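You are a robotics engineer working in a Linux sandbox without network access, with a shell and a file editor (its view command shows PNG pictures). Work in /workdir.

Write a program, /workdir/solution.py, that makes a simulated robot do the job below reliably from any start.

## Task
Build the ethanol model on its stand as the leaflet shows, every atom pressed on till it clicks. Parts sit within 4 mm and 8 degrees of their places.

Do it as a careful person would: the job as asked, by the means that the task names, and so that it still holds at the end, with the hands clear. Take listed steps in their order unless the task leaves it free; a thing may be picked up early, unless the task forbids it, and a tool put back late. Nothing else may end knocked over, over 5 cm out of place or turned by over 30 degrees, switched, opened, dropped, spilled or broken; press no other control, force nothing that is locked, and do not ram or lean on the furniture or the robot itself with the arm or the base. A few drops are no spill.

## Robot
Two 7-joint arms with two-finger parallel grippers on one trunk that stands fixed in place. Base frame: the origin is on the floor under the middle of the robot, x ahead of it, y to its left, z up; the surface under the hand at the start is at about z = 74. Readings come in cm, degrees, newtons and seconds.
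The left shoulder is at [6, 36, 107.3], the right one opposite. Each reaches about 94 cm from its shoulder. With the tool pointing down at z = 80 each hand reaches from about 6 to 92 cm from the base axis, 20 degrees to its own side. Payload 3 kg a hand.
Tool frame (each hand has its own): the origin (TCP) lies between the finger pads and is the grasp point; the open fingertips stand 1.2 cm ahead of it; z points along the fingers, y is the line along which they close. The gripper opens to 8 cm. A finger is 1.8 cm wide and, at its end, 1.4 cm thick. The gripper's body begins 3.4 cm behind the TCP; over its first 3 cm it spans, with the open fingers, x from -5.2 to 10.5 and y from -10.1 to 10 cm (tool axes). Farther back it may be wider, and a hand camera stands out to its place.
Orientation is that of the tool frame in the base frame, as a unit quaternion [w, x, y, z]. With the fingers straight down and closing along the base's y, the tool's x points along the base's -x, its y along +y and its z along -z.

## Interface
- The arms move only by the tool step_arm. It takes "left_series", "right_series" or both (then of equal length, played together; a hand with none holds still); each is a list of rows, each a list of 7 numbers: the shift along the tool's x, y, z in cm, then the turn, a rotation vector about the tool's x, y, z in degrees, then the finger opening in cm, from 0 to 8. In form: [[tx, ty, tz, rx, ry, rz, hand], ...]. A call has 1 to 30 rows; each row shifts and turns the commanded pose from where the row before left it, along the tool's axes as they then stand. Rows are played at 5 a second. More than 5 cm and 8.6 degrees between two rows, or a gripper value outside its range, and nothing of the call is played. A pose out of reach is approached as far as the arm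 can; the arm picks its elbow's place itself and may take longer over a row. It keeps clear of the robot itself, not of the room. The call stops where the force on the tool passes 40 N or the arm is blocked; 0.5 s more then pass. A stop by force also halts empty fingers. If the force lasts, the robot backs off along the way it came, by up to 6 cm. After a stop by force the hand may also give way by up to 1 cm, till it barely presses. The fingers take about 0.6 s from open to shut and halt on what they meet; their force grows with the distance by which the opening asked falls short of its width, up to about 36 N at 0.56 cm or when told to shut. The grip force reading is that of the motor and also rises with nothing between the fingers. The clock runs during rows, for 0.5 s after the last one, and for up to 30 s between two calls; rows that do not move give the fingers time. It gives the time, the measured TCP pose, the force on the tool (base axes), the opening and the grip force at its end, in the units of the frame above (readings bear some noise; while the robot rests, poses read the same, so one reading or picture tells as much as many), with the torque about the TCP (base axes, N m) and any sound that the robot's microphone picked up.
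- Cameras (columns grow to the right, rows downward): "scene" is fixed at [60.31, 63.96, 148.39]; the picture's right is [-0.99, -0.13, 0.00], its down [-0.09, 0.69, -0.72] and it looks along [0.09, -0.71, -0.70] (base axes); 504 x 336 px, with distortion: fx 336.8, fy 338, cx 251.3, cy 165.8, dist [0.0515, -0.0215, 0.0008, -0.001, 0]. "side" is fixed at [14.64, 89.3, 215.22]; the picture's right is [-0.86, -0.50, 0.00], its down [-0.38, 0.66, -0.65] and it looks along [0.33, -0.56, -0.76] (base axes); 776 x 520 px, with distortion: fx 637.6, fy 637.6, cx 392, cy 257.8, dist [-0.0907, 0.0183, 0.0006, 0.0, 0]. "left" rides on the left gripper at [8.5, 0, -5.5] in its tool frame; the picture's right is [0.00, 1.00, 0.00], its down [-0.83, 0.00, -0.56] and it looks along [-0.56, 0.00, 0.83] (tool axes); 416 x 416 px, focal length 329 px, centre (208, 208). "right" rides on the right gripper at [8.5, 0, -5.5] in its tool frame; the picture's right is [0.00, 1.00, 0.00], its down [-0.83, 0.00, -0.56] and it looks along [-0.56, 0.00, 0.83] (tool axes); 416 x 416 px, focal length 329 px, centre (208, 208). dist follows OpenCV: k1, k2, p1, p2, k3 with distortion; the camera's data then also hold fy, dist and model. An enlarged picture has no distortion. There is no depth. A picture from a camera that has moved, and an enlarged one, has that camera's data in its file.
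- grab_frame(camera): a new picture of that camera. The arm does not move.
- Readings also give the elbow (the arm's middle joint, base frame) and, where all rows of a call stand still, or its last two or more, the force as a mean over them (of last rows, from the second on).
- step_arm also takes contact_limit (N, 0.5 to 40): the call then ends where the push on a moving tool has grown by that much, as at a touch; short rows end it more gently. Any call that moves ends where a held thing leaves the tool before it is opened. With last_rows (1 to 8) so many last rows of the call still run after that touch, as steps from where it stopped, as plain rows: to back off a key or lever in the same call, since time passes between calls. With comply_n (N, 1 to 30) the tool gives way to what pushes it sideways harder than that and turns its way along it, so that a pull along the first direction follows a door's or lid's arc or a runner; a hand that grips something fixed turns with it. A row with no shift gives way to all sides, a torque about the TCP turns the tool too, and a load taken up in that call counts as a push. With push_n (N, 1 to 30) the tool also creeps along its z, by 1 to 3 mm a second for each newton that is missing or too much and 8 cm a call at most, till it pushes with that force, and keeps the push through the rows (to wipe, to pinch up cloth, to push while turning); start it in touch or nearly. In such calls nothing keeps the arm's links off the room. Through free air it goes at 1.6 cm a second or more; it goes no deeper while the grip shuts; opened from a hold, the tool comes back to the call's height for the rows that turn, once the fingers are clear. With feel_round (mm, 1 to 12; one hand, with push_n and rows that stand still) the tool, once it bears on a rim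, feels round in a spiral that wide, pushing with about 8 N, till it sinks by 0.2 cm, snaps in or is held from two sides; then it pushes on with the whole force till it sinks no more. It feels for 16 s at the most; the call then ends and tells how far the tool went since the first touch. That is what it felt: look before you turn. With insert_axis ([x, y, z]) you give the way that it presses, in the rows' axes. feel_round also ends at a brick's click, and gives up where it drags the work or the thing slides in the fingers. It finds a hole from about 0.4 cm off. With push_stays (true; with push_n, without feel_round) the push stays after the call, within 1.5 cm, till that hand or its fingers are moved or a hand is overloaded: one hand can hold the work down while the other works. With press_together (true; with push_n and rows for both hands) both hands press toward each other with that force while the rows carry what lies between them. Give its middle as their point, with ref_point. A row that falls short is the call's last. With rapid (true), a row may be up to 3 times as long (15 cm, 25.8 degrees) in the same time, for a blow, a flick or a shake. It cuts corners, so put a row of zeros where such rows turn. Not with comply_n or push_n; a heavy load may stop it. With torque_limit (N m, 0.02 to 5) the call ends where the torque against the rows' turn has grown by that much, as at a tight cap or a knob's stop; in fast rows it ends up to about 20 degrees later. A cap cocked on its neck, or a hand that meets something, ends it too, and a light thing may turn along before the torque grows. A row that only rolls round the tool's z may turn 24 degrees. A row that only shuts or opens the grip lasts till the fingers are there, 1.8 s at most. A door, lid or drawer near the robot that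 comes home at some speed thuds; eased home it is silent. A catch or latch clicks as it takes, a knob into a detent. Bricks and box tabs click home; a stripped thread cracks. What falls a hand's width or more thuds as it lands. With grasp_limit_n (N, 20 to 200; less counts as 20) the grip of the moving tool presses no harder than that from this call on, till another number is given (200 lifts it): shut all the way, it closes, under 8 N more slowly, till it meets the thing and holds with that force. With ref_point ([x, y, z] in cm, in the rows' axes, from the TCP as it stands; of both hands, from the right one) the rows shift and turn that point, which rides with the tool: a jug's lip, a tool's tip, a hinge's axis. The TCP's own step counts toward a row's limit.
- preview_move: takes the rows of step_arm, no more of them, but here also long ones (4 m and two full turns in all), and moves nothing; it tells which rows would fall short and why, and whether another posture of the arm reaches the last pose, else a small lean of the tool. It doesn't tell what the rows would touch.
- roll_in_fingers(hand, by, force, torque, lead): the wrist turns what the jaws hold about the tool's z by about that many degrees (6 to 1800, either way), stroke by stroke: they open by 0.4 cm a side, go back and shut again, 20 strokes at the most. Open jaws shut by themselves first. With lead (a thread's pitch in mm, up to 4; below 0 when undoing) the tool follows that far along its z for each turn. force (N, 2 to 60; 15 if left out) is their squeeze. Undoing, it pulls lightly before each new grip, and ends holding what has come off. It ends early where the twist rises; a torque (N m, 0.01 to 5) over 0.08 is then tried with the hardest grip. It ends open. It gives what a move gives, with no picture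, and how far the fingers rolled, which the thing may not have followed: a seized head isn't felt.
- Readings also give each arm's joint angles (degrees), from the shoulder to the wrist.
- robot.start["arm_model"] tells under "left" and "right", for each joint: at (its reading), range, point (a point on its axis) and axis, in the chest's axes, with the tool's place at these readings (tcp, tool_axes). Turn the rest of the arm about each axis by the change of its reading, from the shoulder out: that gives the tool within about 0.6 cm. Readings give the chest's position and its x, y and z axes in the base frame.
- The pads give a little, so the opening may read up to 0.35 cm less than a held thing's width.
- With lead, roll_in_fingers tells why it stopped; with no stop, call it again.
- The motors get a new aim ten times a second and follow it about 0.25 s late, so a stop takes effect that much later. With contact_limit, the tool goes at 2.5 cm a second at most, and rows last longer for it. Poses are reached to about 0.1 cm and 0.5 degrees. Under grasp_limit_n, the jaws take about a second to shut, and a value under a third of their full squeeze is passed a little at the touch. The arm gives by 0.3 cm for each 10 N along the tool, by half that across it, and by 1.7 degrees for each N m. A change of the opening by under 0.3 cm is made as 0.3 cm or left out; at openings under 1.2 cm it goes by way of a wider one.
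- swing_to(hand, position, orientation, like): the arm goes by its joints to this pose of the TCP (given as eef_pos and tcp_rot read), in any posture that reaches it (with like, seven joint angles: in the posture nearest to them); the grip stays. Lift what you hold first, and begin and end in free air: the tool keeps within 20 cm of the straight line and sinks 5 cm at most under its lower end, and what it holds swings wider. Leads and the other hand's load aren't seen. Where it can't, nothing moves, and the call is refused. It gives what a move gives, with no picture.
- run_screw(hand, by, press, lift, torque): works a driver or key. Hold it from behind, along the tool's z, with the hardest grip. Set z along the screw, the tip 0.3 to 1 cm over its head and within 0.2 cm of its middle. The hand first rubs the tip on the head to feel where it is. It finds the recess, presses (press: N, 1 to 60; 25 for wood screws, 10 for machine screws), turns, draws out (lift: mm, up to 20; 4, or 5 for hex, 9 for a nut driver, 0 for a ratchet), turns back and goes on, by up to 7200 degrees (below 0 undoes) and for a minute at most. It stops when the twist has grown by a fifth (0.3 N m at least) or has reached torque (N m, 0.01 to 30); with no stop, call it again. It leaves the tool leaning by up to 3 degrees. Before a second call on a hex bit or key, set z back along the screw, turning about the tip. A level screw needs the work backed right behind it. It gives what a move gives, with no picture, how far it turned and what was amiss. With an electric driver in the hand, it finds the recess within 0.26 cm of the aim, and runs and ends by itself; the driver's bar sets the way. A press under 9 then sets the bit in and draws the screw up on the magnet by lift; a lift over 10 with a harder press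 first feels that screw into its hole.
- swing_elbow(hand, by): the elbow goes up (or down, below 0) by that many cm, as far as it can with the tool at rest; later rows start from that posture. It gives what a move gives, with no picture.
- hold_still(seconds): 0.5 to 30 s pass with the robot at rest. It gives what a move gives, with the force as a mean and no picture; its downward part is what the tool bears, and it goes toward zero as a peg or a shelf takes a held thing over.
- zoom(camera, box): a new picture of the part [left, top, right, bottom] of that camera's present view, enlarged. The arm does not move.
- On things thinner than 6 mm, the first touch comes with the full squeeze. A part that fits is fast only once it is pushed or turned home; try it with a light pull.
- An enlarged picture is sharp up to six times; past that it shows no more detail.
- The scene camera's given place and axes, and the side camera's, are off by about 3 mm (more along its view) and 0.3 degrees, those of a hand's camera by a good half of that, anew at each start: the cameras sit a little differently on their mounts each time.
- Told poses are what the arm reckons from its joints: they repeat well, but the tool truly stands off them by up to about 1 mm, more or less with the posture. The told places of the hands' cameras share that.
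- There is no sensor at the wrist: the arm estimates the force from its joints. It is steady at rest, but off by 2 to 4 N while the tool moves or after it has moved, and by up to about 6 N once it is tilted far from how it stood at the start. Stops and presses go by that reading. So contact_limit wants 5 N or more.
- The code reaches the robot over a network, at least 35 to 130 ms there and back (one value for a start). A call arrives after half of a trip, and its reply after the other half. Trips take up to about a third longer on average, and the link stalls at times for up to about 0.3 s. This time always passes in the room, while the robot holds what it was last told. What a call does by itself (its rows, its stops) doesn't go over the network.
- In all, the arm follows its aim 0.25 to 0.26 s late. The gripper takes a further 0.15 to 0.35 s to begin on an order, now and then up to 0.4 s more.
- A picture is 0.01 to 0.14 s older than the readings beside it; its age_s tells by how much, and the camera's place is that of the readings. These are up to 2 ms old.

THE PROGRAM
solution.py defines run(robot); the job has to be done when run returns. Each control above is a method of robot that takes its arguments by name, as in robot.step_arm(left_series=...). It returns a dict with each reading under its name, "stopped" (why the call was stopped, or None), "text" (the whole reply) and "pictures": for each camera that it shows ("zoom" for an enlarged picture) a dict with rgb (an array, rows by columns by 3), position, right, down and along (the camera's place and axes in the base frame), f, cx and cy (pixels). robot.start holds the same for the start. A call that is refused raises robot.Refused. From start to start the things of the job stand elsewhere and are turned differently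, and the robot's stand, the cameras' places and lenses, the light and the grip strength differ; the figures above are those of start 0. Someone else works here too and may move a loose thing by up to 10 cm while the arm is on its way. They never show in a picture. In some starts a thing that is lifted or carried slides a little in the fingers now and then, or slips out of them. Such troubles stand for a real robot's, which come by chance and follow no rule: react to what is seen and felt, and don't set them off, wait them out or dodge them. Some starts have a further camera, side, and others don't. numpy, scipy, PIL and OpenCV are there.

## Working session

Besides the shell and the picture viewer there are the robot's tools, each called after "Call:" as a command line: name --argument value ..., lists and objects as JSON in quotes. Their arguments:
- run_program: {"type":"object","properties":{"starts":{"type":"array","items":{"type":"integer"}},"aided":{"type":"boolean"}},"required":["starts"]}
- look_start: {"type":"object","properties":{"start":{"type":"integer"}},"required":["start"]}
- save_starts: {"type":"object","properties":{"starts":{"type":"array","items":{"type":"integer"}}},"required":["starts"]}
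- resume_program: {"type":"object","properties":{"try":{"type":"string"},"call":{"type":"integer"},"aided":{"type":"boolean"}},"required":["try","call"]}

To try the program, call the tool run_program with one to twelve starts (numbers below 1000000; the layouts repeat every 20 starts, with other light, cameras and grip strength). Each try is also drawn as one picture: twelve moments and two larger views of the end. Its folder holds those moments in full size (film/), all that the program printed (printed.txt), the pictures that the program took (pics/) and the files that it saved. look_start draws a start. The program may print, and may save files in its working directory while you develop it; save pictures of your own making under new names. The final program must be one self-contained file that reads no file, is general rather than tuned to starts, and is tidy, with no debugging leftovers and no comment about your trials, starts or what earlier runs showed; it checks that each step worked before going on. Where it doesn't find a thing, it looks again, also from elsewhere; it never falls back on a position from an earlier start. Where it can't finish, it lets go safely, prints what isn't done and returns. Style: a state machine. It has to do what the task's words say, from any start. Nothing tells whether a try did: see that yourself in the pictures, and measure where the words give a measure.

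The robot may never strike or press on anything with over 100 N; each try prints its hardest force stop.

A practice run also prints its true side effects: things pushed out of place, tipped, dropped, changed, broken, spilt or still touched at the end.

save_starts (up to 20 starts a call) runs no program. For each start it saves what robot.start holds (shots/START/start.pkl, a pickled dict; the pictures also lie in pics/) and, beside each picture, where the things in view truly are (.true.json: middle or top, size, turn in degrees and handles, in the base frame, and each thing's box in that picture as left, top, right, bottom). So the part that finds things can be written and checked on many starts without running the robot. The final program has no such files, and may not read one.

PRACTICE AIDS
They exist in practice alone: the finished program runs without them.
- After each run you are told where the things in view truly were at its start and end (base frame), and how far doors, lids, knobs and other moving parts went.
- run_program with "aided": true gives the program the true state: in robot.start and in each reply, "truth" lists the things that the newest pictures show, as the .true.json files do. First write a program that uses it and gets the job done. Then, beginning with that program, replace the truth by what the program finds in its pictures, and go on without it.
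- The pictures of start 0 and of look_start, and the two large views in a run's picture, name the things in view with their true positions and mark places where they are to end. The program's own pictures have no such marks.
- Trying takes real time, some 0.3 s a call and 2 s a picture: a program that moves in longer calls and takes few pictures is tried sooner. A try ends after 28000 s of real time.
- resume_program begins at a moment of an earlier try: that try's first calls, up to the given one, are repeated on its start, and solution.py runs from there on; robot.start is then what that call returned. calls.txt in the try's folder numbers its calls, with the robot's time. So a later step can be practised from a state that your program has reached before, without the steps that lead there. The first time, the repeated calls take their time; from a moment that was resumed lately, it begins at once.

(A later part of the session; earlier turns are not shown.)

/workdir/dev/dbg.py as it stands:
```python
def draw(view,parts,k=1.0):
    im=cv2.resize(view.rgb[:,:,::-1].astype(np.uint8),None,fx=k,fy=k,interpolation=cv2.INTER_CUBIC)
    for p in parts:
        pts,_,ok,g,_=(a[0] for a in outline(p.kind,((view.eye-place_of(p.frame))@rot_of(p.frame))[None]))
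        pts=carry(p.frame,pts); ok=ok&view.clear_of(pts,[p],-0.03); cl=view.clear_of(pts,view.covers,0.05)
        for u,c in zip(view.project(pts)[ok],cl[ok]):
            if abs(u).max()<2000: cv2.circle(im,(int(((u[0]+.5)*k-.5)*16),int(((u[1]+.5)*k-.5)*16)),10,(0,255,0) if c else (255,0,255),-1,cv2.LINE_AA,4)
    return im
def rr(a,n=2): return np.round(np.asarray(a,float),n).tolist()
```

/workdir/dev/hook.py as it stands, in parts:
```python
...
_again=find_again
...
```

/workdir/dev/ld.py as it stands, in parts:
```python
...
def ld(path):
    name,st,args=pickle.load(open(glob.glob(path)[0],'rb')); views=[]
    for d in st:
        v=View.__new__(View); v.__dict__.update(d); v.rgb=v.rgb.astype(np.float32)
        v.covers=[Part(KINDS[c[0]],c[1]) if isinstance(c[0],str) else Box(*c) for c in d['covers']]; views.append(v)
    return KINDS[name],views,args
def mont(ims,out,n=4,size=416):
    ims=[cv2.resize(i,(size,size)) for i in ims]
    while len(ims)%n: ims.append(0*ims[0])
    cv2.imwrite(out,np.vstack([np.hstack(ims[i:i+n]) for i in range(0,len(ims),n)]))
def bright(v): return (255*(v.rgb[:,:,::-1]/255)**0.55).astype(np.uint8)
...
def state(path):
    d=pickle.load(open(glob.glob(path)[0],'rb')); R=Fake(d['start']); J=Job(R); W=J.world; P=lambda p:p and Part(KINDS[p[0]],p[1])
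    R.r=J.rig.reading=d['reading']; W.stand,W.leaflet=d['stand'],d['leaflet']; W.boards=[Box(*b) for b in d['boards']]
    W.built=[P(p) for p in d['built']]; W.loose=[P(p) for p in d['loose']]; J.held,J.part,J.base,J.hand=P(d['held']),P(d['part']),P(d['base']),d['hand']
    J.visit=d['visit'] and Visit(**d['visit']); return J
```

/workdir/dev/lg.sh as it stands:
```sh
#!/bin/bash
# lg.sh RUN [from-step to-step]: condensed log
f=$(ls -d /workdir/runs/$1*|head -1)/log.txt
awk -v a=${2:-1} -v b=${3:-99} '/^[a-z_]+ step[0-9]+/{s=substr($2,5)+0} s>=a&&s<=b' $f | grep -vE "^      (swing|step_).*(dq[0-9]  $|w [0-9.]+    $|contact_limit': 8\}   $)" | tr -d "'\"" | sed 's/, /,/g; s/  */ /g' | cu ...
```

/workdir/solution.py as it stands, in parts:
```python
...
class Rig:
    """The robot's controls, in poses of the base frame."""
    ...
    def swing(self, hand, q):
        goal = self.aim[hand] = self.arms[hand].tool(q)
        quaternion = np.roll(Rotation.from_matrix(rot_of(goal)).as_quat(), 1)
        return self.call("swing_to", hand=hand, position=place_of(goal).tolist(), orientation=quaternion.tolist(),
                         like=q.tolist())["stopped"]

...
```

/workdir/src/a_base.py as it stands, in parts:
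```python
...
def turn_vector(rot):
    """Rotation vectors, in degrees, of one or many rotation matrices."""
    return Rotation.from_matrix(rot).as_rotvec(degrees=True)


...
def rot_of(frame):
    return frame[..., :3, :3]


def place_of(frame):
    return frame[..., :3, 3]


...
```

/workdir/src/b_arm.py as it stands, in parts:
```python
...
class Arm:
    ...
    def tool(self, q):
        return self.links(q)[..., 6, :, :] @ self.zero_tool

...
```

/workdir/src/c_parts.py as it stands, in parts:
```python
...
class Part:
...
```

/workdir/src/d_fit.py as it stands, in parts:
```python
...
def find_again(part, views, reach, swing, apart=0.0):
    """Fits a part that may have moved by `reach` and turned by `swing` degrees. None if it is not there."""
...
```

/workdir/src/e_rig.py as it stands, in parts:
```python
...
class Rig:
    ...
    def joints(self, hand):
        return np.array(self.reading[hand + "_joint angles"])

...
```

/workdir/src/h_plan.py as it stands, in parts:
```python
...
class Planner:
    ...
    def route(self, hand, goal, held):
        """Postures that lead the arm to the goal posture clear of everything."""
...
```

Call:
run_program --starts '[20,23,37,26,28,34]'

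```text
start 20: the program ran to its end; ended at 764 s after 475 calls; force stops 0; side effects: none; picture: runs/015_start20/film.png
truly, at the start (base frame, cm): plain carbon atom middle [74.6, -28.4, 78.0], turned -125.0 degrees; pegged carbon atom middle [83.0, -14.0, 75.6], turned -19.0 degrees; oxygen atom middle [79.2, -36.8, 77.0], turned -125.0 degrees; hydrogen atom middle [72.4, 30.1, 76.4], turned -115.0 degrees; hydrogen atom middle [69.8, 24.5, 76.4], turned -115.0 degrees; hydrogen atom middle [67.1, 18.9, 76.4], turned -115.0 degrees; hydrogen atom middle [80.7, 26.2, 76.4], turned -115.0 degrees; hydrogen atom middle [78.1, 20.6, 76.4], turned -115.0 degrees; hydrogen atom middle [75.5, 15.0, 76.4], turned -115.0 degrees; safety spectacles middle [60.3, 55.9, 92.4], turned -100.0 degrees; large atom board middle [76.6, -35.0, 75.5], turned -125.0 degrees; 20 g calibration weight middle [78.0, 50.0, 91.6], turned -90.0 degrees; hydrogen atom board middle [74.0, 22.5, 75.2], turned -115.0 degrees; weight tray middle [78.0, 52.0, 90.7], turned -90.0 degrees; 50 g calibration weight middle [78.0, 53.2, 92.0], turned -90.0 degrees
truly, at the end (base frame, cm): plain carbon atom middle [74.0, -7.9, 86.0], turned -89.0 degrees; pegged carbon atom middle [74.0, -7.9, 91.0], turned -89.0 degrees; oxygen atom middle [74.0, -12.4, 94.5], turned -89.0 degrees; hydrogen atom middle [74.1, -14.0, 98.8], turned -175.0 degrees; hydrogen atom middle [77.1, -6.1, 94.1], turned 110.0 degrees; hydrogen atom middle [77.2, -9.7, 84.8], turned 41.0 degrees; hydrogen atom middle [70.8, -6.1, 94.1], turned -116.0 degrees; hydrogen atom middle [70.9, -9.8, 84.8], turned -62.0 degrees; hydrogen atom middle [74.0, -4.3, 84.8], turned -176.0 degrees; safety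 spectacles middle [60.3, 55.9, 92.4], turned -100.0 degrees
truly, parts that move: lab balance tare button slides from 0 (shut) to 2 (open) mm: -0 at the start, -0 to -0 on the way, -0 at the end; lab balance side door slides from 0 (shut) to 108 (open) mm: 0 at the start, 0 to 0 on the way, 0 at the end
Step 2: swing_to was refused: it found no way there; nothing moved.
Step 2: swing_to was refused: it found no way there; nothing moved.
The ethanol model is built.
real 1339

start 23: the program ran to its end; ended at 564 s after 367 calls; force stops 0; side effects: none; picture: runs/015_start23/film.png
truly, at the start (base frame, cm): plain carbon atom middle [37.7, -35.6, 78.0], turned -53.0 degrees; pegged carbon atom middle [43.1, -14.2, 76.0], turned -25.0 degrees; oxygen atom middle [47.1, -33.7, 77.0], turned -53.0 degrees; hydrogen atom middle [42.5, 26.8, 76.4], turned -117.0 degrees; hydrogen atom middle [39.6, 21.3, 76.4], turned -117.0 degrees; hydrogen atom middle [36.8, 15.8, 76.4], turned -117.0 degrees; hydrogen atom middle [50.7, 22.6, 76.4], turned -117.0 degrees; hydrogen atom middle [47.8, 17.1, 76.4], turned -117.0 degrees; hydrogen atom middle [45.0, 11.6, 76.4], turned -117.0 degrees; lab balance tare button middle [61.6, 49.0, 96.1], slid to -0.0 (shut 0.0, open 0.2); large atom board middle [44.6, -35.6, 75.5], turned -53.0 degrees; hydrogen atom board middle [43.8, 19.2, 75.2], turned -117.0 degrees; leaflet middle [70.7, -7.2, 87.3], turned -98.0 degrees; weight tray middle [48.0, 52.0, 90.7], turned -90.0 degrees; lab balance middle [71.0, 55.0, 105.5], turned -90.0 degrees
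truly, at the end (base frame, cm): plain carbon atom middle [44.0, -7.9, 86.0], turned 150.0 degrees; pegged carbon atom middle [44.0, -7.9, 91.0], turned -90.0 degrees; oxygen atom middle [44.0, -12.4, 94.5], turned -90.0 degrees; hydrogen atom middle [44.0, -14.0, 98.8], turned -150.0 degrees; hydrogen atom middle [47.2, -6.1, 94.1], turned 109.0 degrees; hydrogen atom middle [44.0, -4.2, 84.8], turned 173.0 degrees; hydrogen atom middle [40.8, -6.1, 94.1], turned -117.0 degrees; hydrogen atom middle [40.8, -9.7, 84.8], turned -91.0 degrees; hydrogen atom middle [47.2, -9.7, 84.8], turned 63.0 degrees; safety spectacles middle [30.2, 55.9, 92.4], turned -100.0 degrees
truly, parts that move: lab balance tare button slides from 0 (shut) to 2 (open) mm: -0 at the start, -0 to -0 on the way, -0 at the end
The ethanol model is built.
real 992

start 37: the program ran to its end; ended at 650 s after 432 calls; force stops 0; side effects: none; picture: runs/015_start37/film.png
truly, at the start (base frame, cm): plain carbon atom middle [63.7, -34.3, 78.0], turned -69.0 degrees; pegged carbon atom middle [70.2, -31.5, 76.6], turned -100.0 degrees; oxygen atom middle [73.3, -35.2, 77.0], turned -69.0 degrees; hydrogen atom middle [66.5, 16.4, 76.4], turned -102.0 degrees; hydrogen atom middle [65.1, 10.3, 76.4], turned -102.0 degrees; hydrogen atom middle [63.8, 4.2, 76.4], turned -102.0 degrees; hydrogen atom middle [75.4, 14.4, 76.4], turned -102.0 degrees; hydrogen atom middle [74.1, 8.3, 76.4], turned -102.0 degrees; hydrogen atom middle [72.8, 2.3, 76.4], turned -102.0 degrees; large atom board middle [70.3, -36.3, 75.5], turned -69.0 degrees; hydrogen atom board middle [69.7, 9.3, 75.2], turned -102.0 degrees
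truly, at the end (base frame, cm): plain carbon atom middle [64.0, -7.9, 86.0], turned 31.0 degrees; pegged carbon atom middle [64.0, -7.9, 91.0], turned -90.0 degrees; oxygen atom middle [64.0, -12.4, 94.5], turned -91.0 degrees; hydrogen atom middle [60.8, -6.1, 94.1], turned -121.0 degrees; hydrogen atom middle [60.9, -9.8, 84.8], turned -59.0 degrees; hydrogen atom middle [67.2, -9.7, 84.8], turned 54.0 degrees; hydrogen atom middle [64.0, -14.0, 98.8], turned -162.0 degrees; hydrogen atom middle [67.2, -6.1, 94.1], turned 113.0 degrees; hydrogen atom middle [64.0, -4.2, 84.8], turned -176.0 degrees; safety spectacles middle [50.2, 55.9, 92.4], turned -100.0 degrees
truly, parts that move: lab balance side door slides from 0 (shut) to 108 (open) mm: 0 at the start, 0 to 0 on the way, 0 at the end; lab balance tare button slides from 0 (shut) to 2 (open) mm: -0 at the start, -0 to -0 on the way, -0 at the end
Step 6: the oxygen was not made out in the fingers.
The ethanol model is built.
real 1124

start 26: the program ran to its end; ended at 692 s after 426 calls; force stops 0; side effects: none; picture: runs/015_start26/film.png
truly, at the start (base frame, cm): plain carbon atom middle [38.3, -33.9, 78.0], turned -72.0 degrees; pegged carbon atom middle [60.1, -22.5, 75.6], turned -133.0 degrees; oxygen atom middle [47.8, -35.3, 77.0], turned -72.0 degrees; hydrogen atom middle [48.1, 22.2, 76.4], turned -78.0 degrees; hydrogen atom middle [49.4, 16.2, 76.4], turned -78.0 degrees; hydrogen atom middle [50.7, 10.1, 76.4], turned -78.0 degrees; hydrogen atom middle [57.1, 24.2, 76.4], turned -78.0 degrees; hydrogen atom middle [58.4, 18.1, 76.4], turned -78.0 degrees; hydrogen atom middle [59.7, 12.1, 76.4], turned -78.0 degrees; lab balance side door middle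 [78.5, 39.9, 109.2], slid to 0.0 (shut 0.0, open 10.8); lab balance tare button middle [66.6, 44.0, 96.1], slid to -0.0 (shut 0.0, open 0.2); 20 g calibration weight middle [53.0, 45.0, 91.6], turned -90.0 degrees; lab balance middle [76.0, 50.0, 105.5], turned -90.0 degrees; weight tray middle [53.0, 47.0, 90.7], turned -90.0 degrees; hydrogen atom board middle [54.0, 17.2, 75.2], turned -78.0 degrees; large atom board middle [44.8, -36.3, 75.5], turned -72.0 degrees
truly, at the end (base frame, cm): plain carbon atom middle [49.0, -12.9, 86.0], turned -90.0 degrees; pegged carbon atom middle [49.0, -12.9, 91.0], turned -89.0 degrees; oxygen atom middle [49.1, -17.4, 94.5], turned -86.0 degrees; hydrogen atom middle [45.8, -11.1, 94.1], turned -117.0 degrees; hydrogen atom middle [45.8, -14.7, 84.8], turned -57.0 degrees; hydrogen atom middle [52.2, -14.7, 84.8], turned 63.0 degrees; hydrogen atom middle [49.0, -19.0, 98.8], turned -151.0 degrees; hydrogen atom middle [52.1, -11.0, 94.1], turned 113.0 degrees; hydrogen atom middle [49.0, -9.2, 84.8], turned 172.0 degrees; safety spectacles middle [35.2, 50.9, 92.4], turned -100.0 degrees; 20 g calibration weight middle [53.0, 45.0, 91.6], turned -90.0 degrees
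truly, parts that move: lab balance side door slides from 0 (shut) to 108 (open) mm: 0 at the start, 0 to 0 on the way, 0 at the end; lab balance tare button slides from 0 (shut) to 2 (open) mm: -0 at the start, -0 to -0 on the way, -0 at the end
Step 5: the pegged carbon was not made out in the fingers.
Step 5: the pegged carbon is no longer where it was.
The ethanol model is built.
real 1219

start 28: the program ran to its end; ended at 639 s after 387 calls; force stops 0; side effects: none; picture: runs/015_start28/film.png
truly, at the start (base frame, cm): plain carbon atom middle [34.0, -35.0, 78.0], turned -103.0 degrees; pegged carbon atom middle [56.7, -31.6, 75.6], turned -37.0 degrees; oxygen atom middle [41.4, -41.1, 77.0], turned -103.0 degrees; hydrogen atom middle [39.0, 14.6, 76.4], turned -57.0 degrees; hydrogen atom middle [42.4, 9.4, 76.4], turned -57.0 degrees; hydrogen atom middle [45.7, 4.2, 76.4], turned -57.0 degrees; hydrogen atom middle [46.8, 19.6, 76.4], turned -57.0 degrees; hydrogen atom middle [50.1, 14.4, 76.4], turned -57.0 degrees; hydrogen atom middle [53.4, 9.1, 76.4], turned -57.0 degrees; large atom board middle [38.3, -40.4, 75.5], turned -103.0 degrees; leaflet middle [74.9, -9.8, 87.3], turned -93.0 degrees; hydrogen atom board middle [46.3, 11.9, 75.2], turned -57.0 degrees; 20 g calibration weight middle [48.0, 40.0, 91.6], turned -90.0 degrees
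truly, at the end (base frame, cm): plain carbon atom middle [44.0, -17.9, 86.0], turned -91.0 degrees; pegged carbon atom middle [44.0, -17.9, 91.0], turned -90.0 degrees; oxygen atom middle [44.0, -22.4, 94.5], turned -90.0 degrees; hydrogen atom middle [40.8, -16.1, 94.1], turned -116.0 degrees; hydrogen atom middle [44.0, -14.3, 84.8], turned 173.0 degrees; hydrogen atom middle [47.1, -19.8, 84.8], turned 67.0 degrees; hydrogen atom middle [44.0, -24.0, 98.8], turned -135.0 degrees; hydrogen atom middle [47.1, -16.1, 94.1], turned 91.0 degrees; hydrogen atom middle [40.8, -19.7, 84.8], turned -60.0 degrees; safety spectacles middle [30.3, 45.9, 92.4], turned -100.0 degrees; 20 g calibration weight middle [48.0, 40.0, 91.6], turned -90.0 degrees; 50 g calibration weight middle [48.0, 43.2, 92.0], turned -90.0 degrees; weight tray middle [48.0, 42.0, 90.7], turned -90.0 degrees; 100 g calibration weight middle [48.0, 47.2, 92.3], turned -90.0 degrees
truly, parts that move: lab balance tare button slides from 0 (shut) to 2 (open) mm: -0 at the start, -0 to -0 on the way, -0 at the end; lab balance side door slides from 0 (shut) to 108 (open) mm: 0 at the start, 0 to 0 on the way, 0 at the end
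Step 5: swing_to was refused: it found no way there; nothing moved.
The ethanol model is built.
real 1167

start 34: the program ran to its end; ended at 617 s after 383 calls; force stops 0; side effects: none; picture: runs/015_start34/film.png
truly, at the start (base frame, cm): plain carbon atom middle [33.3, -24.8, 78.0], turned -116.0 degrees; pegged carbon atom middle [22.8, -39.6, 75.6], turned -116.0 degrees; oxygen atom middle [39.3, -32.3, 77.0], turned -116.0 degrees; hydrogen atom middle [49.2, 19.0, 76.4], turned -124.0 degrees; hydrogen atom middle [45.8, 13.8, 76.4], turned -124.0 degrees; hydrogen atom middle [42.3, 8.7, 76.4], turned -124.0 degrees; hydrogen atom middle [56.9, 13.9, 76.4], turned -124.0 degrees; hydrogen atom middle [53.4, 8.7, 76.4], turned -124.0 degrees; hydrogen atom middle [50.0, 3.6, 76.4], turned -124.0 degrees; lab balance side door middle [73.5, 34.8, 109.2], slid to 0.0 (shut 0.0, open 10.8); lab balance tare button middle [61.7, 39.0, 96.1], slid to -0.0 (shut 0.0, open 0.2); 20 g calibration weight middle [48.0, 40.0, 91.6], turned -90.0 degrees; weight tray middle [48.0, 42.0, 90.7], turned -90.0 degrees; 50 g calibration weight middle [48.0, 43.2, 92.0], turned -90.0 degrees; balance pan middle [73.7, 45.0, 99.3], turned -90.0 degrees; lab balance middle [71.0, 45.0, 105.5], turned -90.0 degrees
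truly, at the end (base frame, cm): plain carbon atom middle [44.0, -17.9, 86.0], turned 150.0 degrees; pegged carbon atom middle [44.0, -17.9, 91.0], turned -90.0 degrees; oxygen atom middle [44.0, -22.4, 94.5], turned -86.0 degrees; hydrogen atom middle [43.9, -24.0, 98.8], turned -160.0 degrees; hydrogen atom middle [47.2, -16.1, 94.1], turned 89.0 degrees; hydrogen atom middle [44.0, -14.3, 84.8], turned 170.0 degrees; hydrogen atom middle [40.8, -16.1, 94.1], turned -117.0 degrees; hydrogen atom middle [40.8, -19.7, 84.8], turned -60.0 degrees; hydrogen atom middle [47.2, -19.7, 84.8], turned 67.0 degrees; safety spectacles middle [30.3, 45.9, 92.4], turned -100.0 degrees; 20 g calibration weight middle [48.0, 40.0, 91.6], turned -90.0 degrees; 50 g calibration weight middle [48.0, 43.2, 92.0], turned -90.0 degrees; weight tray middle [48.0, 42.0, 90.7], turned -90.0 degrees; 100 g calibration weight middle [48.0, 47.2, 92.3], turned -90.0 degrees
truly, parts that move: lab balance side door slides from 0 (shut) to 108 (open) mm: 0 at the start, 0 to 0 on the way, 0 at the end; lab balance tare button slides from 0 (shut) to 2 (open) mm: -0 at the start, -0 to -0 on the way, -0 at the end
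The ethanol model is built.
real 1067
```

View /workdir/runs/015_start20/film.png

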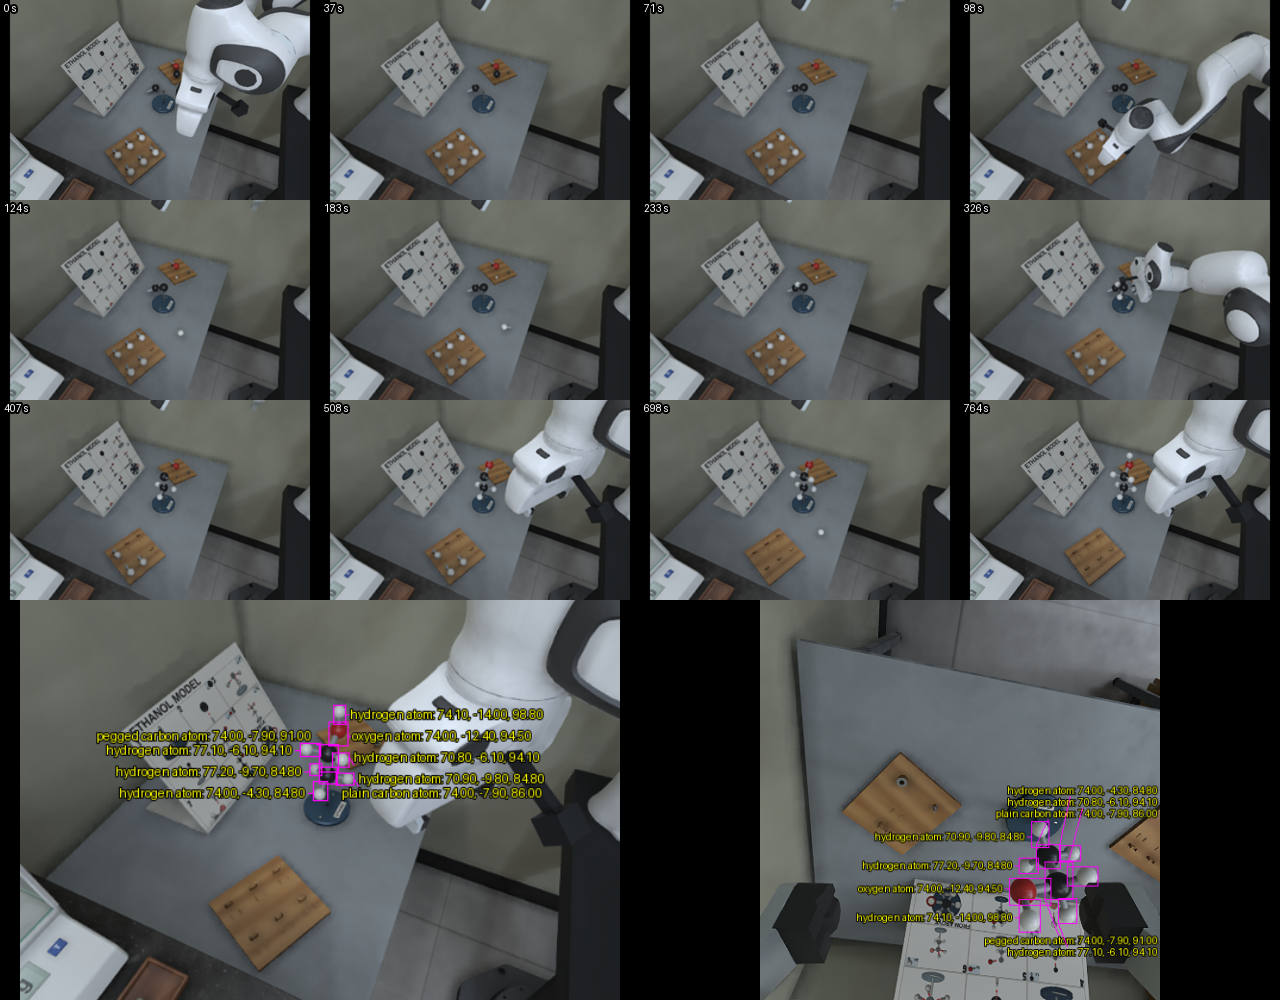

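```bash
cd /workdir; cp -r src /workdir/src_015; for r in 20 28 37 26; do echo == $r; grep -n -B7 -A3 TROUBLE runs/015_start$r/log.txt | tr -d "'\"" | sed 's/, /,/g; s/  */ /g' | cut -c1-170; done
```

```text
== 20
76- step_ r t94 [65.65,19.51,76.59] F [-1.0,0.0,1.0] w 3.89 {contact_limit: 8} 
77- step_ r t96 [65.65,19.51,76.6] F [-1.0,0.0,2.0] w 2.64 
78- step_ r t98 [65.66,19.46,82.02] F [-0.0,1.0,2.0] w 2.64 
79- again#22 hyd ([65.79,19.46,81.74],d,[0.03,0.03,0.02],turn,[-0.1,1.8,-0.0]) [65,65,0]/[77,65,0]
80- held pos[0.03,-0.03,0.3] pitch67.9 slant10.4 roll24.4
81-bring step2 t98 real203
82- swing r t100 [64.0,19.38,90.04] F [1.0,-0.0,2.0] w 2.64 dq0 
83: TROUBLE swing_to was refused: it found no way there; nothing moved
84- state# 23
85-recover step2 t100 real207
86-lay_down step2 t100 real207
--
112- step_ r t140 [59.64,5.87,75.76] F [0.0,0.0,2.0] w 3.94 {contact_limit: 8} 
113- step_ r t141 [59.64,5.87,75.76] F [0.0,0.0,2.0] w 2.64 
114- step_ r t143 [59.6,5.79,81.22] F [-2.0,1.0,-0.0] w 2.64 
115- again#28 hyd ([59.59,5.84,80.85],d,[0.01,0.02,0.05],turn,[0.2,-4.6,0.0]) [67,63,0]/[75,64,0]
116- held pos[-0.01,-0.02,0.37] pitch78.2 slant0.3 roll1.5
117-bring step2 t143 real278
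118- swing r t147 [76.51,-0.36,92.19] F [-2.0,1.0,1.0] w 2.64 dq1 
119: TROUBLE swing_to was refused: it found no way there; nothing moved
120- state# 29
121-recover step2 t147 real285
122-lay_down step2 t147 real285
== 28
211- again#43 peg ([55.21,-32.48,76.01],d,[0.01,-0.03,0.09],turn,[-0.0,-0.4,-0.7]) [201,119,46]/[232,130,60]
212- step_ r t271 [55.03,-32.55,76.34] F [2.0,1.0,2.0] w 5.29 {contact_limit: 8} 
213- step_ r t272 [55.03,-32.56,76.33] F [2.0,1.0,2.0] w 4.11 
214- step_ r t274 [54.96,-32.51,81.76] F [2.0,2.0,2.0] w 4.11 
215- again#44 peg ([55.1,-32.42,81.37],d,[-0.01,-0.03,-0.07],turn,[0.4,0.8,0.9]) [71,65,21]/[79,66,26]
216- held pos[-0.09,0.03,0.41] pitch40.2 slant9.9 roll38.7
217-bring step5 t274 real517
218: TROUBLE swing_to was refused: it found no way there; nothing moved
219- state# 45
220-recover step5 t274 real520
221-lay_down step5 t274 real520
== 37
303- again#52 oxy ([63.95,-16.85,96.22],d,[-0.03,-0.03,0.04],turn,[0.1,-0.1,0.1]) [75,56,30]/[76,64,30]
304- held pos[-0.05,-0.06,0.33] pitch39.3 slant10.0 roll-2.3
305- visit 0.7 [11.0,23.0,-2.0,104.0,37.0,69.0,78.0]
306-align step6 t377 real678
307- step_ r t378 [64.13,-15.8,95.98] F [1.0,0.0,1.0] w 3.92 {contact_limit: 8} 
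308- again#53 oxy None 
309- held pos[-0.05,-0.06,0.33] pitch39.3 slant10.0 roll-2.3
310: TROUBLE the oxygen was not made out in the fingers
311- state# 54
312-recover step6 t378 real682
313- step_ r t380 [64.08,-16.92,96.53] F [2.0,3.0,-0.0] w 3.92 
== 26
210- again#41 peg None 
211- held pos[0.07,0.0,0.34] pitch69.5 slant-10.0 roll5.1
212- visit 2.3 [4.0,19.0,3.0,122.0,56.0,89.0,-134.0]
213-align step5 t277 real501
214- step_ r t279 [49.12,-13.16,94.85] F [-0.0,1.0,4.0] w 4.13 {contact_limit: 8} 
215- again#42 peg None 
216- held pos[0.07,0.0,0.34] pitch69.5 slant-10.0 roll5.1
217: TROUBLE the pegged carbon was not made out in the fingers
218- state# 43
219-recover step5 t279 real506
220- step_ r t281 [49.13,-13.16,96.2] F [1.0,1.0,0.0] w 4.13 
--
240- swing r t312 [38.09,-40.52,147.94] F [1.0,2.0,0.0] w 7.99 dq1 
241- plan right 1.5 pos[0.0,0.0,0.35] pitch40.0 slant0.0 roll30.0 [60.0,32.0,-0.0,113.0,-18.0,67.0,-19.0]
242-fetch step5 t312 real579
243- step_ r t322 [38.06,-40.49,147.95] F [1.0,2.0,0.0] w 5.3 
244- swing r t325 [55.53,-15.89,117.42] F [-1.0,0.0,0.0] w 5.3 dq3 
245- swing r t327 [35.21,4.2,80.86] F [2.0,-0.0,0.0] w 5.3 dq1 
246- again#47 peg None 
247: TROUBLE the pegged carbon is no longer where it was
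248- state# 48
249-recover step5 t327 real597
250- step_ r t329 [35.21,4.21,80.88] F [2.0,-0.0,0.0] w 5.3 
```

```bash
cd /workdir && cat dev/dbg.py dev/t_again.py; cat > /tmp/c.py <<'E'
exec(open('/workdir/dev/ld.py').read())
ims=[]
for f in ('37/f053','26/f041','26/f042','26/f047'):
    kind,views,(frame,a,k)=ld(f'/workdir/runs/015_start{f}_again.pkl')
    _f=fit_part; last=[]
    def fit_part(*a,_f=_f,**k): r=_f(*a,**k); last.append(r); return r
    r=find_again(Part(kind,frame),views,*a,**k); fit_part=_f
    print(f,[(x.matched,x.seen,rr(place_of(x.frame)-place_of(frame)),rr(turn_vector(rot_of(frame).T@rot_of(x.frame)),1)) for x in last])
    ims+= [bright(views[-1]),draw(views[-1],[Part(kind,last[-1].frame)])]
mont(ims,'/tmp/m.png',4,400)
for f in ('20/f023','20/f029','28/f045'):
    J=state(f'/workdir/runs/015_start{f}_state.pkl'); h=J.hand; A=J.rig.arms[h]; q0=J.rig.joints(h)
    r=J.planner.route(h,J.visit.posture,J.held); line=np.linspace(q0,r[0],9)
    print(f,h,rr(q0,0),rr(np.array(r),0)); print('   ',rr(place_of(A.tool(line)),0))
E
python3 /tmp/c.py; grep -n refus runs/015_start2[08]/calls.txt | cut -c1-400
```

```text
def draw(view,parts,k=1.0):
    im=cv2.resize(view.rgb[:,:,::-1].astype(np.uint8),None,fx=k,fy=k,interpolation=cv2.INTER_CUBIC)
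    for p in parts:
        pts,_,ok,g,_=(a[0] for a in outline(p.kind,((view.eye-place_of(p.frame))@rot_of(p.frame))[None]))
        pts=carry(p.frame,pts); ok=ok&view.clear_of(pts,[p],-0.03); cl=view.clear_of(pts,view.covers,0.05)
        for u,c in zip(view.project(pts)[ok],cl[ok]):
            if abs(u).max()<2000: cv2.circle(im,(int(((u[0]+.5)*k-.5)*16),int(((u[1]+.5)*k-.5)*16)),10,(0,255,0) if c else (255,0,255),-1,cv2.LINE_AA,4)
    return im
def rr(a,n=2): return np.round(np.asarray(a,float),n).tolist()
exec(open('/workdir/dev/ld.py').read())
import time
run=sys.argv[1]; ims=[]
for f in sorted(glob.glob(f'/workdir/runs/{run}*/f*_again.pkl')):
    n=int(f.split('/')[-1][1:4])
    if len(sys.argv)>2 and str(n) not in sys.argv[2:]: continue
    k,vs,(fr,a,kw)=ld(f); t=time.time(); fit=find_again(Part(k,fr),vs,*a,**kw); t=time.time()-t
    tool=vs[-1].covers[0].frame
    if fit is None: print(n,None); ims.append(draw(vs[-1],[Part(k,fr)])); continue
    h=inverse(tool)@fit.frame
    print(n,k.name[:3],a,rr(place_of(h)),'turn',rr(turn_vector(rot_of(fr).T@rot_of(fit.frame)),1),fit.matched.astype(int).tolist(),fit.seen.astype(int).tolist(),f'{t:.1f}s')
    ims.append(draw(vs[-1],[Part(k,fit.frame)]))
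mont(ims[:24],'/tmp/m.png',6,330)
37/f053 [(array([71.,  0.,  0.]), array([76.,  0.,  0.]), [-0.01, -0.02, -0.15], [0.0, 0.0, 0.0]), (array([72., 50.,  7.]), array([76., 68., 30.]), [-0.01, -0.01, -0.14], [-0.7, 4.0, -3.2])]
26/f041 [(array([78.,  0.,  0.]), array([95.,  0.,  0.]), [-0.06, -0.09, -0.07], [0.0, 0.0, 0.0]), (array([80., 60.,  9.]), array([95., 63., 30.]), [-0.08, -0.03, -0.02], [-0.3, -1.2, 0.6])]
26/f042 [(array([88.,  0.,  0.]), array([98.,  0.,  0.]), [-0.02, -0.06, -0.05], [0.0, 0.0, 0.0]), (array([80., 58.,  9.]), array([98., 63., 30.]), [-0.05, 0.0, -0.0], [-0.3, -1.3, 0.7])]
26/f047 [(array([8., 0., 0.]), array([120.,   0.,   0.]), [-0.18, 0.03, 0.03], [0.0, 0.0, 0.0])]
20/f023 right [47.0, 54.0, -0.0, 64.0, -22.0, 54.0, -106.0] [[2.0, 46.0, 5.0, 70.0, 58.0, 80.0, 4.0], [3.0, 74.0, 6.0, 44.0, 57.0, 79.0, 1.0]]
    [[64.0, 19.0, 90.0], [66.0, 14.0, 90.0], [68.0, 10.0, 90.0], [70.0, 6.0, 90.0], [71.0, 2.0, 91.0], [72.0, -1.0, 93.0], [74.0, -5.0, 95.0], [75.0, -8.0, 98.0], [77.0, -12.0, 101.0]]
20/f029 right [20.0, 54.0, 3.0, 60.0, 27.0, 65.0, -25.0] [[6.0, 59.0, 3.0, 44.0, 41.0, 82.0, 10.0], [5.0, 65.0, 5.0, 58.0, 51.0, 66.0, 14.0]]
    [[76.0, -0.0, 92.0], [77.0, -2.0, 93.0], [78.0, -3.0, 94.0], [79.0, -5.0, 95.0], [80.0, -7.0, 95.0], [81.0, -8.0, 96.0], [81.0, -10.0, 97.0], [82.0, -12.0, 98.0], [82.0, -13.0, 99.0]]
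28/f045 right [3.0, 19.0, 2.0, 138.0, 108.0, 20.0, 43.0] [[11.0, -13.0, -1.0, 147.0, 47.0, 63.0, -142.0], [12.0, -7.0, -0.0, 147.0, 50.0, 59.0, -147.0]]
    [[55.0, -32.0, 82.0], [56.0, -30.0, 85.0], [56.0, -27.0, 88.0], [55.0, -25.0, 91.0], [54.0, -22.0, 93.0], [52.0, -20.0, 95.0], [49.0, -19.0, 97.0], [46.0, -18.0, 99.0], [43.0, -18.0, 100.0]]
```

View /tmp/m.png

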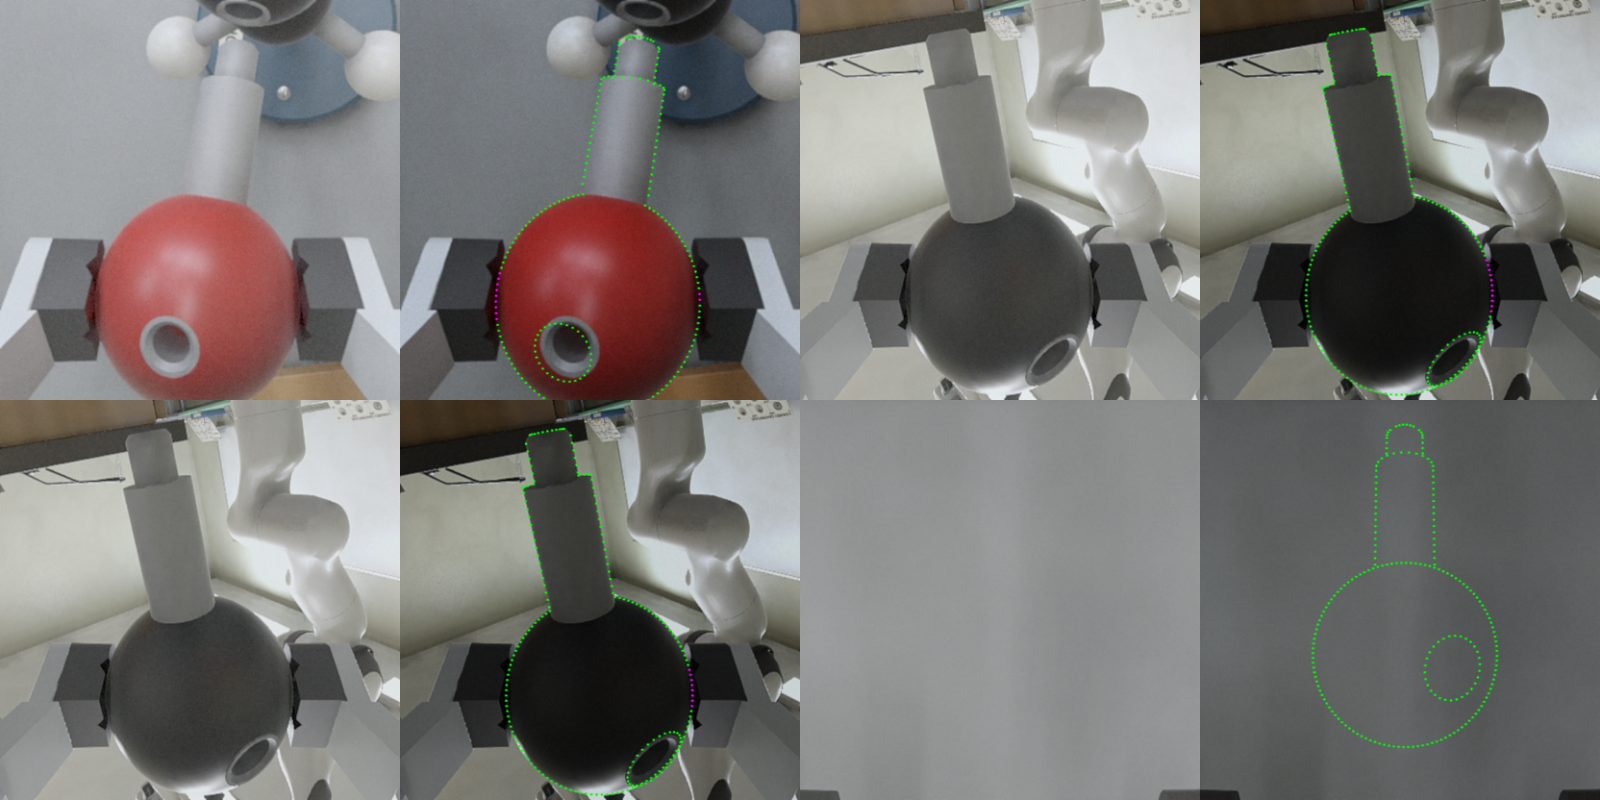

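```bash
cd /workdir && W=170 dev/lg.sh 015_start26 5 5 | sed -n 8,48p; sed -n 1,3p runs/015_start28/calls.txt | cut -c1-300; grep -n -i -B1 -A1 "refus\|no way" runs/015_start28/calls.txt | cut -c1-300 | head; grep -n " 27[2-9]\.[0-9]* s" runs/015_start28/calls.txt | cut -c1-300 | head -5
```

```text
 again#39 peg ([59.35,-20.83,76.01],d,[-0.0,-0.01,0.04],turn,[-0.2,-0.4,-0.1]) [210,126,47]/[214,131,60]
 again#40 peg None 
 held pos[0.07,0.0,0.34] pitch69.5 slant-10.0 roll5.1
bring step5 t272 real487
 again#41 peg None 
 held pos[0.07,0.0,0.34] pitch69.5 slant-10.0 roll5.1
 visit 2.3 [4.0,19.0,3.0,122.0,56.0,89.0,-134.0]
align step5 t277 real501
 again#42 peg None 
 held pos[0.07,0.0,0.34] pitch69.5 slant-10.0 roll5.1
 TROUBLE the pegged carbon was not made out in the fingers
 state# 43
recover step5 t279 real506
lay_down step5 t281 real508
 again#44 peg None 
 held pos[0.07,0.0,0.34] pitch69.5 slant-10.0 roll5.1
 step_ r t294 [35.15,1.29,76.45] F [1.0,2.0,1.0] w 4.13 {contact_limit: 5} 
 visit 6.3 [52.0,17.0,-0.0,138.0,0.0,30.0,-29.0]
survey step5 t297 real542
 atom#45 peg [35.1,-0.1,77.0] (peg,[35.2,0.9,76.1],-90.0,-16.0) [220,101,0]/[228,117,0]
choose step5 t304 real559
 holes#46 peg x [-0.49,-0.23,0.84] z [0.0,-0.97,-0.26] doubt 0 [212,108,60]/[227,117,60]
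 plan right 1.5 pos[0.0,0.0,0.35] pitch40.0 slant0.0 roll30.0 [60.0,32.0,-0.0,113.0,-18.0,67.0,-19.0]
fetch step5 t312 real579
 again#47 peg None 
 TROUBLE the pegged carbon is no longer where it was
 state# 48
recover step5 t327 real597
survey step5 t329 real600
 atom#49 oxy [46.4,-35.9,77.0] (oxy,[46.3,-35.9,77.0],18.0,0.0) [193,131,0]/[207,134,0]
 atom#50 peg [38.9,-14.1,77.0] (peg,[39.5,-13.4,76.1],45.0,-16.0) [214,105,0]/[228,110,0]
 atom#51 hyd [47.1,21.9,76.4] (hyd,[46.8,21.9,76.5],13.0,0.0) [120,66,0]/[120,66,0]
 atom#52 hyd [56.1,23.9,76.4] (hyd,[55.7,23.9,76.6],13.0,0.0) [120,64,0]/[120,64,0]
 atom#53 hyd [57.6,17.9,76.4] (hyd,[57.1,17.9,76.5],13.0,0.0) [120,61,0]/[120,66,0]
choose step5 t338 real624
 holes#54 peg x [0.5,-0.18,0.84] z [0.68,0.68,-0.26] doubt 0 [176,117,90]/[227,119,90]
 plan left 4.2 pos[0.0,0.0,0.35] pitch30.0 slant10.0 roll35.7 [71.0,49.0,-2.0,87.0,-35.0,77.0,-38.0]
fetch step5 t348 real642
 again#55 peg ([39.38,-13.21,75.81],d,[-0.07,0.19,-0.28],turn,[0.1,0.3,0.3]) [120,59,30]/[120,62,30]
 again#56 peg ([39.36,-13.23,75.94],d,[-0.02,-0.02,0.14],turn,[-0.2,-0.5,-0.2]) [235,123,54]/[240,126,60]
 again#57 peg ([39.39,-13.18,81.38],d,[-0.02,-0.02,-0.07],turn,[0.2,0.3,-0.1]) [102,60,30]/[108,64,30]
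1 2.3 s swing_to
2 4.1 s swing_to
3 4.2 s grab_frame
176:176 272.4 s step_arm
177:177 274.2 s step_arm
178:178 274.3 s zoom
179:179 279.0 s swing_to
```

View /workdir/runs/015_start26/film.png

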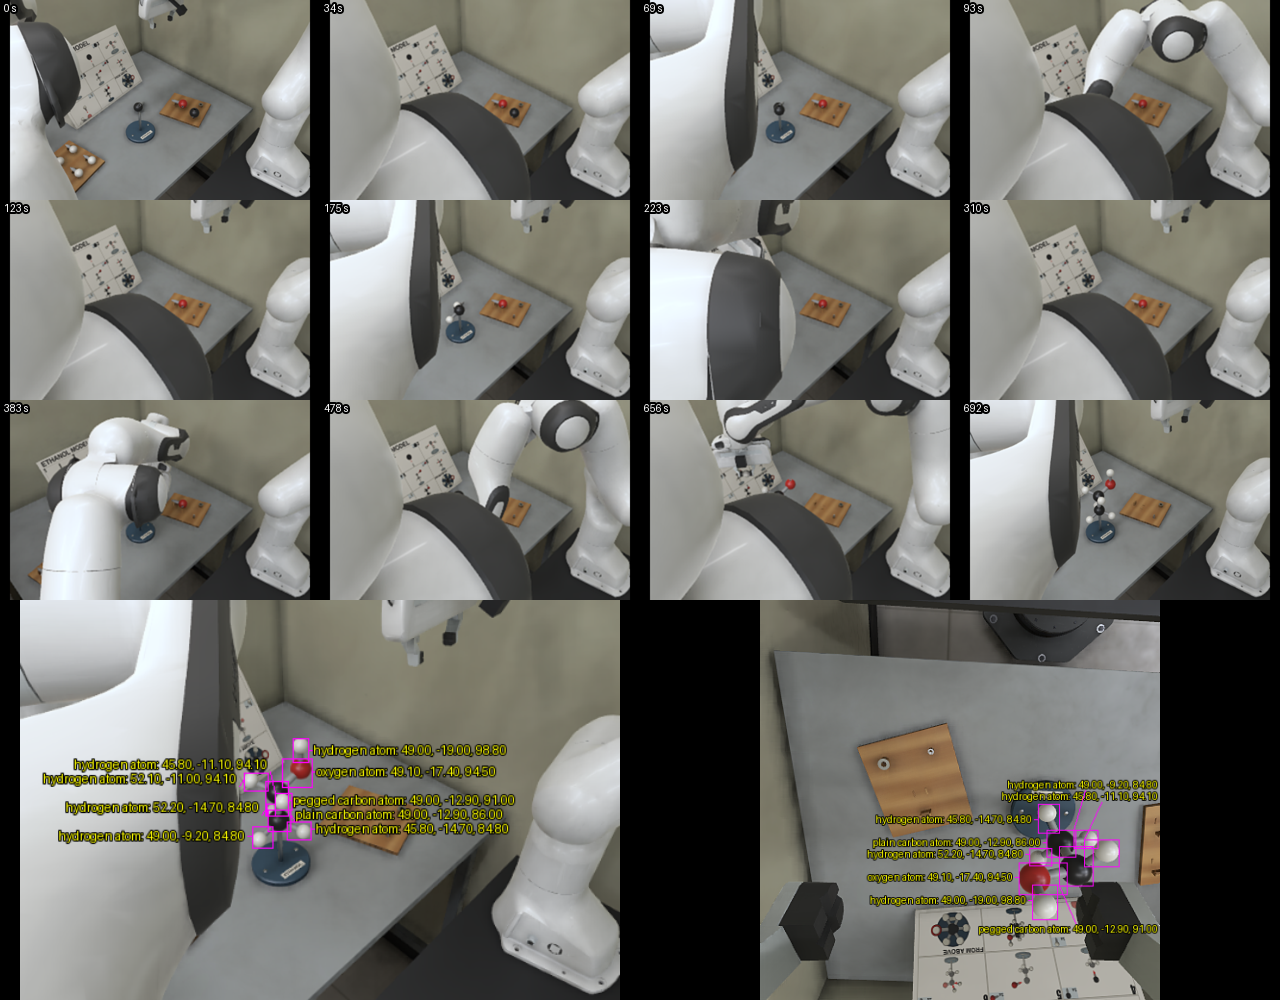

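```bash
cd /workdir && awk '$2>303 && $2<331' runs/015_start26/calls.txt | tr '\n' ';'
```

```text
191 303.9 s swing_to;192 304.0 s grab_frame;193 304.1 s grab_frame;194 305.5 s zoom;195 305.5 s zoom;196 306.3 s zoom;197 306.4 s zoom;198 310.1 s swing_to;199 312.4 s swing_to;200 322.2 s step_arm;201 324.9 s swing_to;202 327.3 s swing_to;203 327.4 s zoom;204 328.7 s step_arm;205 329.4 s step_arm;
```

```bash
cd /workdir && python3 - <<'E'
exec(open('/workdir/dev/ld.py').read())
J=state('/workdir/runs/015_start26/f048_state.pkl'); q=J.visit.posture
src=''.join(open(f).read() for f in sorted(glob.glob('src/[a-z]_*.py')))
open('solution.py','w').write(src+f'''
def run(robot):
    rig=Rig(robot); goal=np.array({q.tolist()}); q0=rig.joints('right')
    def tr(tag):
        out=None
        for cam in ('right','left','scene'):
            t=[x for x in robot.grab_frame(camera=cam).get('truth',[]) if 'pegged' in x['name']]
            if t: out=t[0]; break
        print(tag,np.round(rig.tool('right')[:3,3],1),out and {{k:v for k,v in out.items() if k in('centre','yaw','middle')}})
    tr('before'); rig.swing('right',goal); tr('after')
    for i in range(3): robot.hold_still(seconds=0.5); tr('later')
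''')
E
```

```text
(no output)
```

Call:
resume_program --try "015_start26" --call 201 --aided true

```text
start 26: the program ran to its end; ended at 330 s after 9 calls; force stops 0; side effects: none; picture: runs/016_start26/film.png
truly, at the start (base frame, cm): plain carbon atom middle [38.3, -33.9, 78.0], turned -72.0 degrees; pegged carbon atom middle [60.1, -22.5, 75.6], turned -133.0 degrees; oxygen atom middle [47.8, -35.3, 77.0], turned -72.0 degrees; hydrogen atom middle [48.1, 22.2, 76.4], turned -78.0 degrees; hydrogen atom middle [49.4, 16.2, 76.4], turned -78.0 degrees; hydrogen atom middle [50.7, 10.1, 76.4], turned -78.0 degrees; hydrogen atom middle [57.1, 24.2, 76.4], turned -78.0 degrees; hydrogen atom middle [58.4, 18.1, 76.4], turned -78.0 degrees; hydrogen atom middle [59.7, 12.1, 76.4], turned -78.0 degrees; lab balance side door middle [78.5, 39.9, 109.2], slid to 0.0 (shut 0.0, open 10.8); lab balance tare button middle [66.6, 44.0, 96.1], slid to -0.0 (shut 0.0, open 0.2); 20 g calibration weight middle [53.0, 45.0, 91.6], turned -90.0 degrees; lab balance middle [76.0, 50.0, 105.5], turned -90.0 degrees; weight tray middle [53.0, 47.0, 90.7], turned -90.0 degrees; hydrogen atom board middle [54.0, 17.2, 75.2], turned -78.0 degrees; large atom board middle [44.8, -36.3, 75.5], turned -72.0 degrees
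truly, at the end (base frame, cm): plain carbon atom middle [49.0, -12.9, 86.0], turned -90.0 degrees; pegged carbon atom middle [40.6, -11.9, 75.6], turned -20.0 degrees; oxygen atom middle [47.9, -35.3, 77.0], turned -72.0 degrees; hydrogen atom middle [48.1, 22.1, 76.4], turned -77.0 degrees; hydrogen atom middle [45.8, -14.7, 84.8], turned -57.0 degrees; hydrogen atom middle [52.2, -14.7, 84.8], turned 63.0 degrees; hydrogen atom middle [57.1, 24.1, 76.4], turned -77.0 degrees; hydrogen atom middle [58.4, 18.0, 76.4], turned -77.0 degrees; hydrogen atom middle [49.0, -9.2, 84.8], turned 172.0 degrees; hydrogen atom board middle [54.0, 17.1, 75.2], turned -77.0 degrees; large atom board middle [44.8, -36.3, 75.5], turned -72.0 degrees
truly, parts that move: lab balance side door slides from 0 (shut) to 108 (open) mm: 0 at the start, 0 to 0 on the way, 0 at the end; lab balance tare button slides from 0 (shut) to 2 (open) mm: -0 at the start, -0 to -0 on the way, -0 at the end
before [ 55.5 -15.9 117.4] {'centre': [35.1, -0.6, 75.6], 'yaw': -155.0}
after [35.2  4.2 80.9] {'centre': [35.2, -6.4, 77.4], 'yaw': 13.0}
later [35.2  4.2 80.9] {'centre': [40.7, -12.0, 75.6], 'yaw': -20.0}
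later [35.2  4.2 80.9] {'centre': [40.6, -11.9, 75.6], 'yaw': -20.0}
later [35.2  4.2 80.9] {'centre': [40.6, -11.9, 75.6], 'yaw': -20.0}
```

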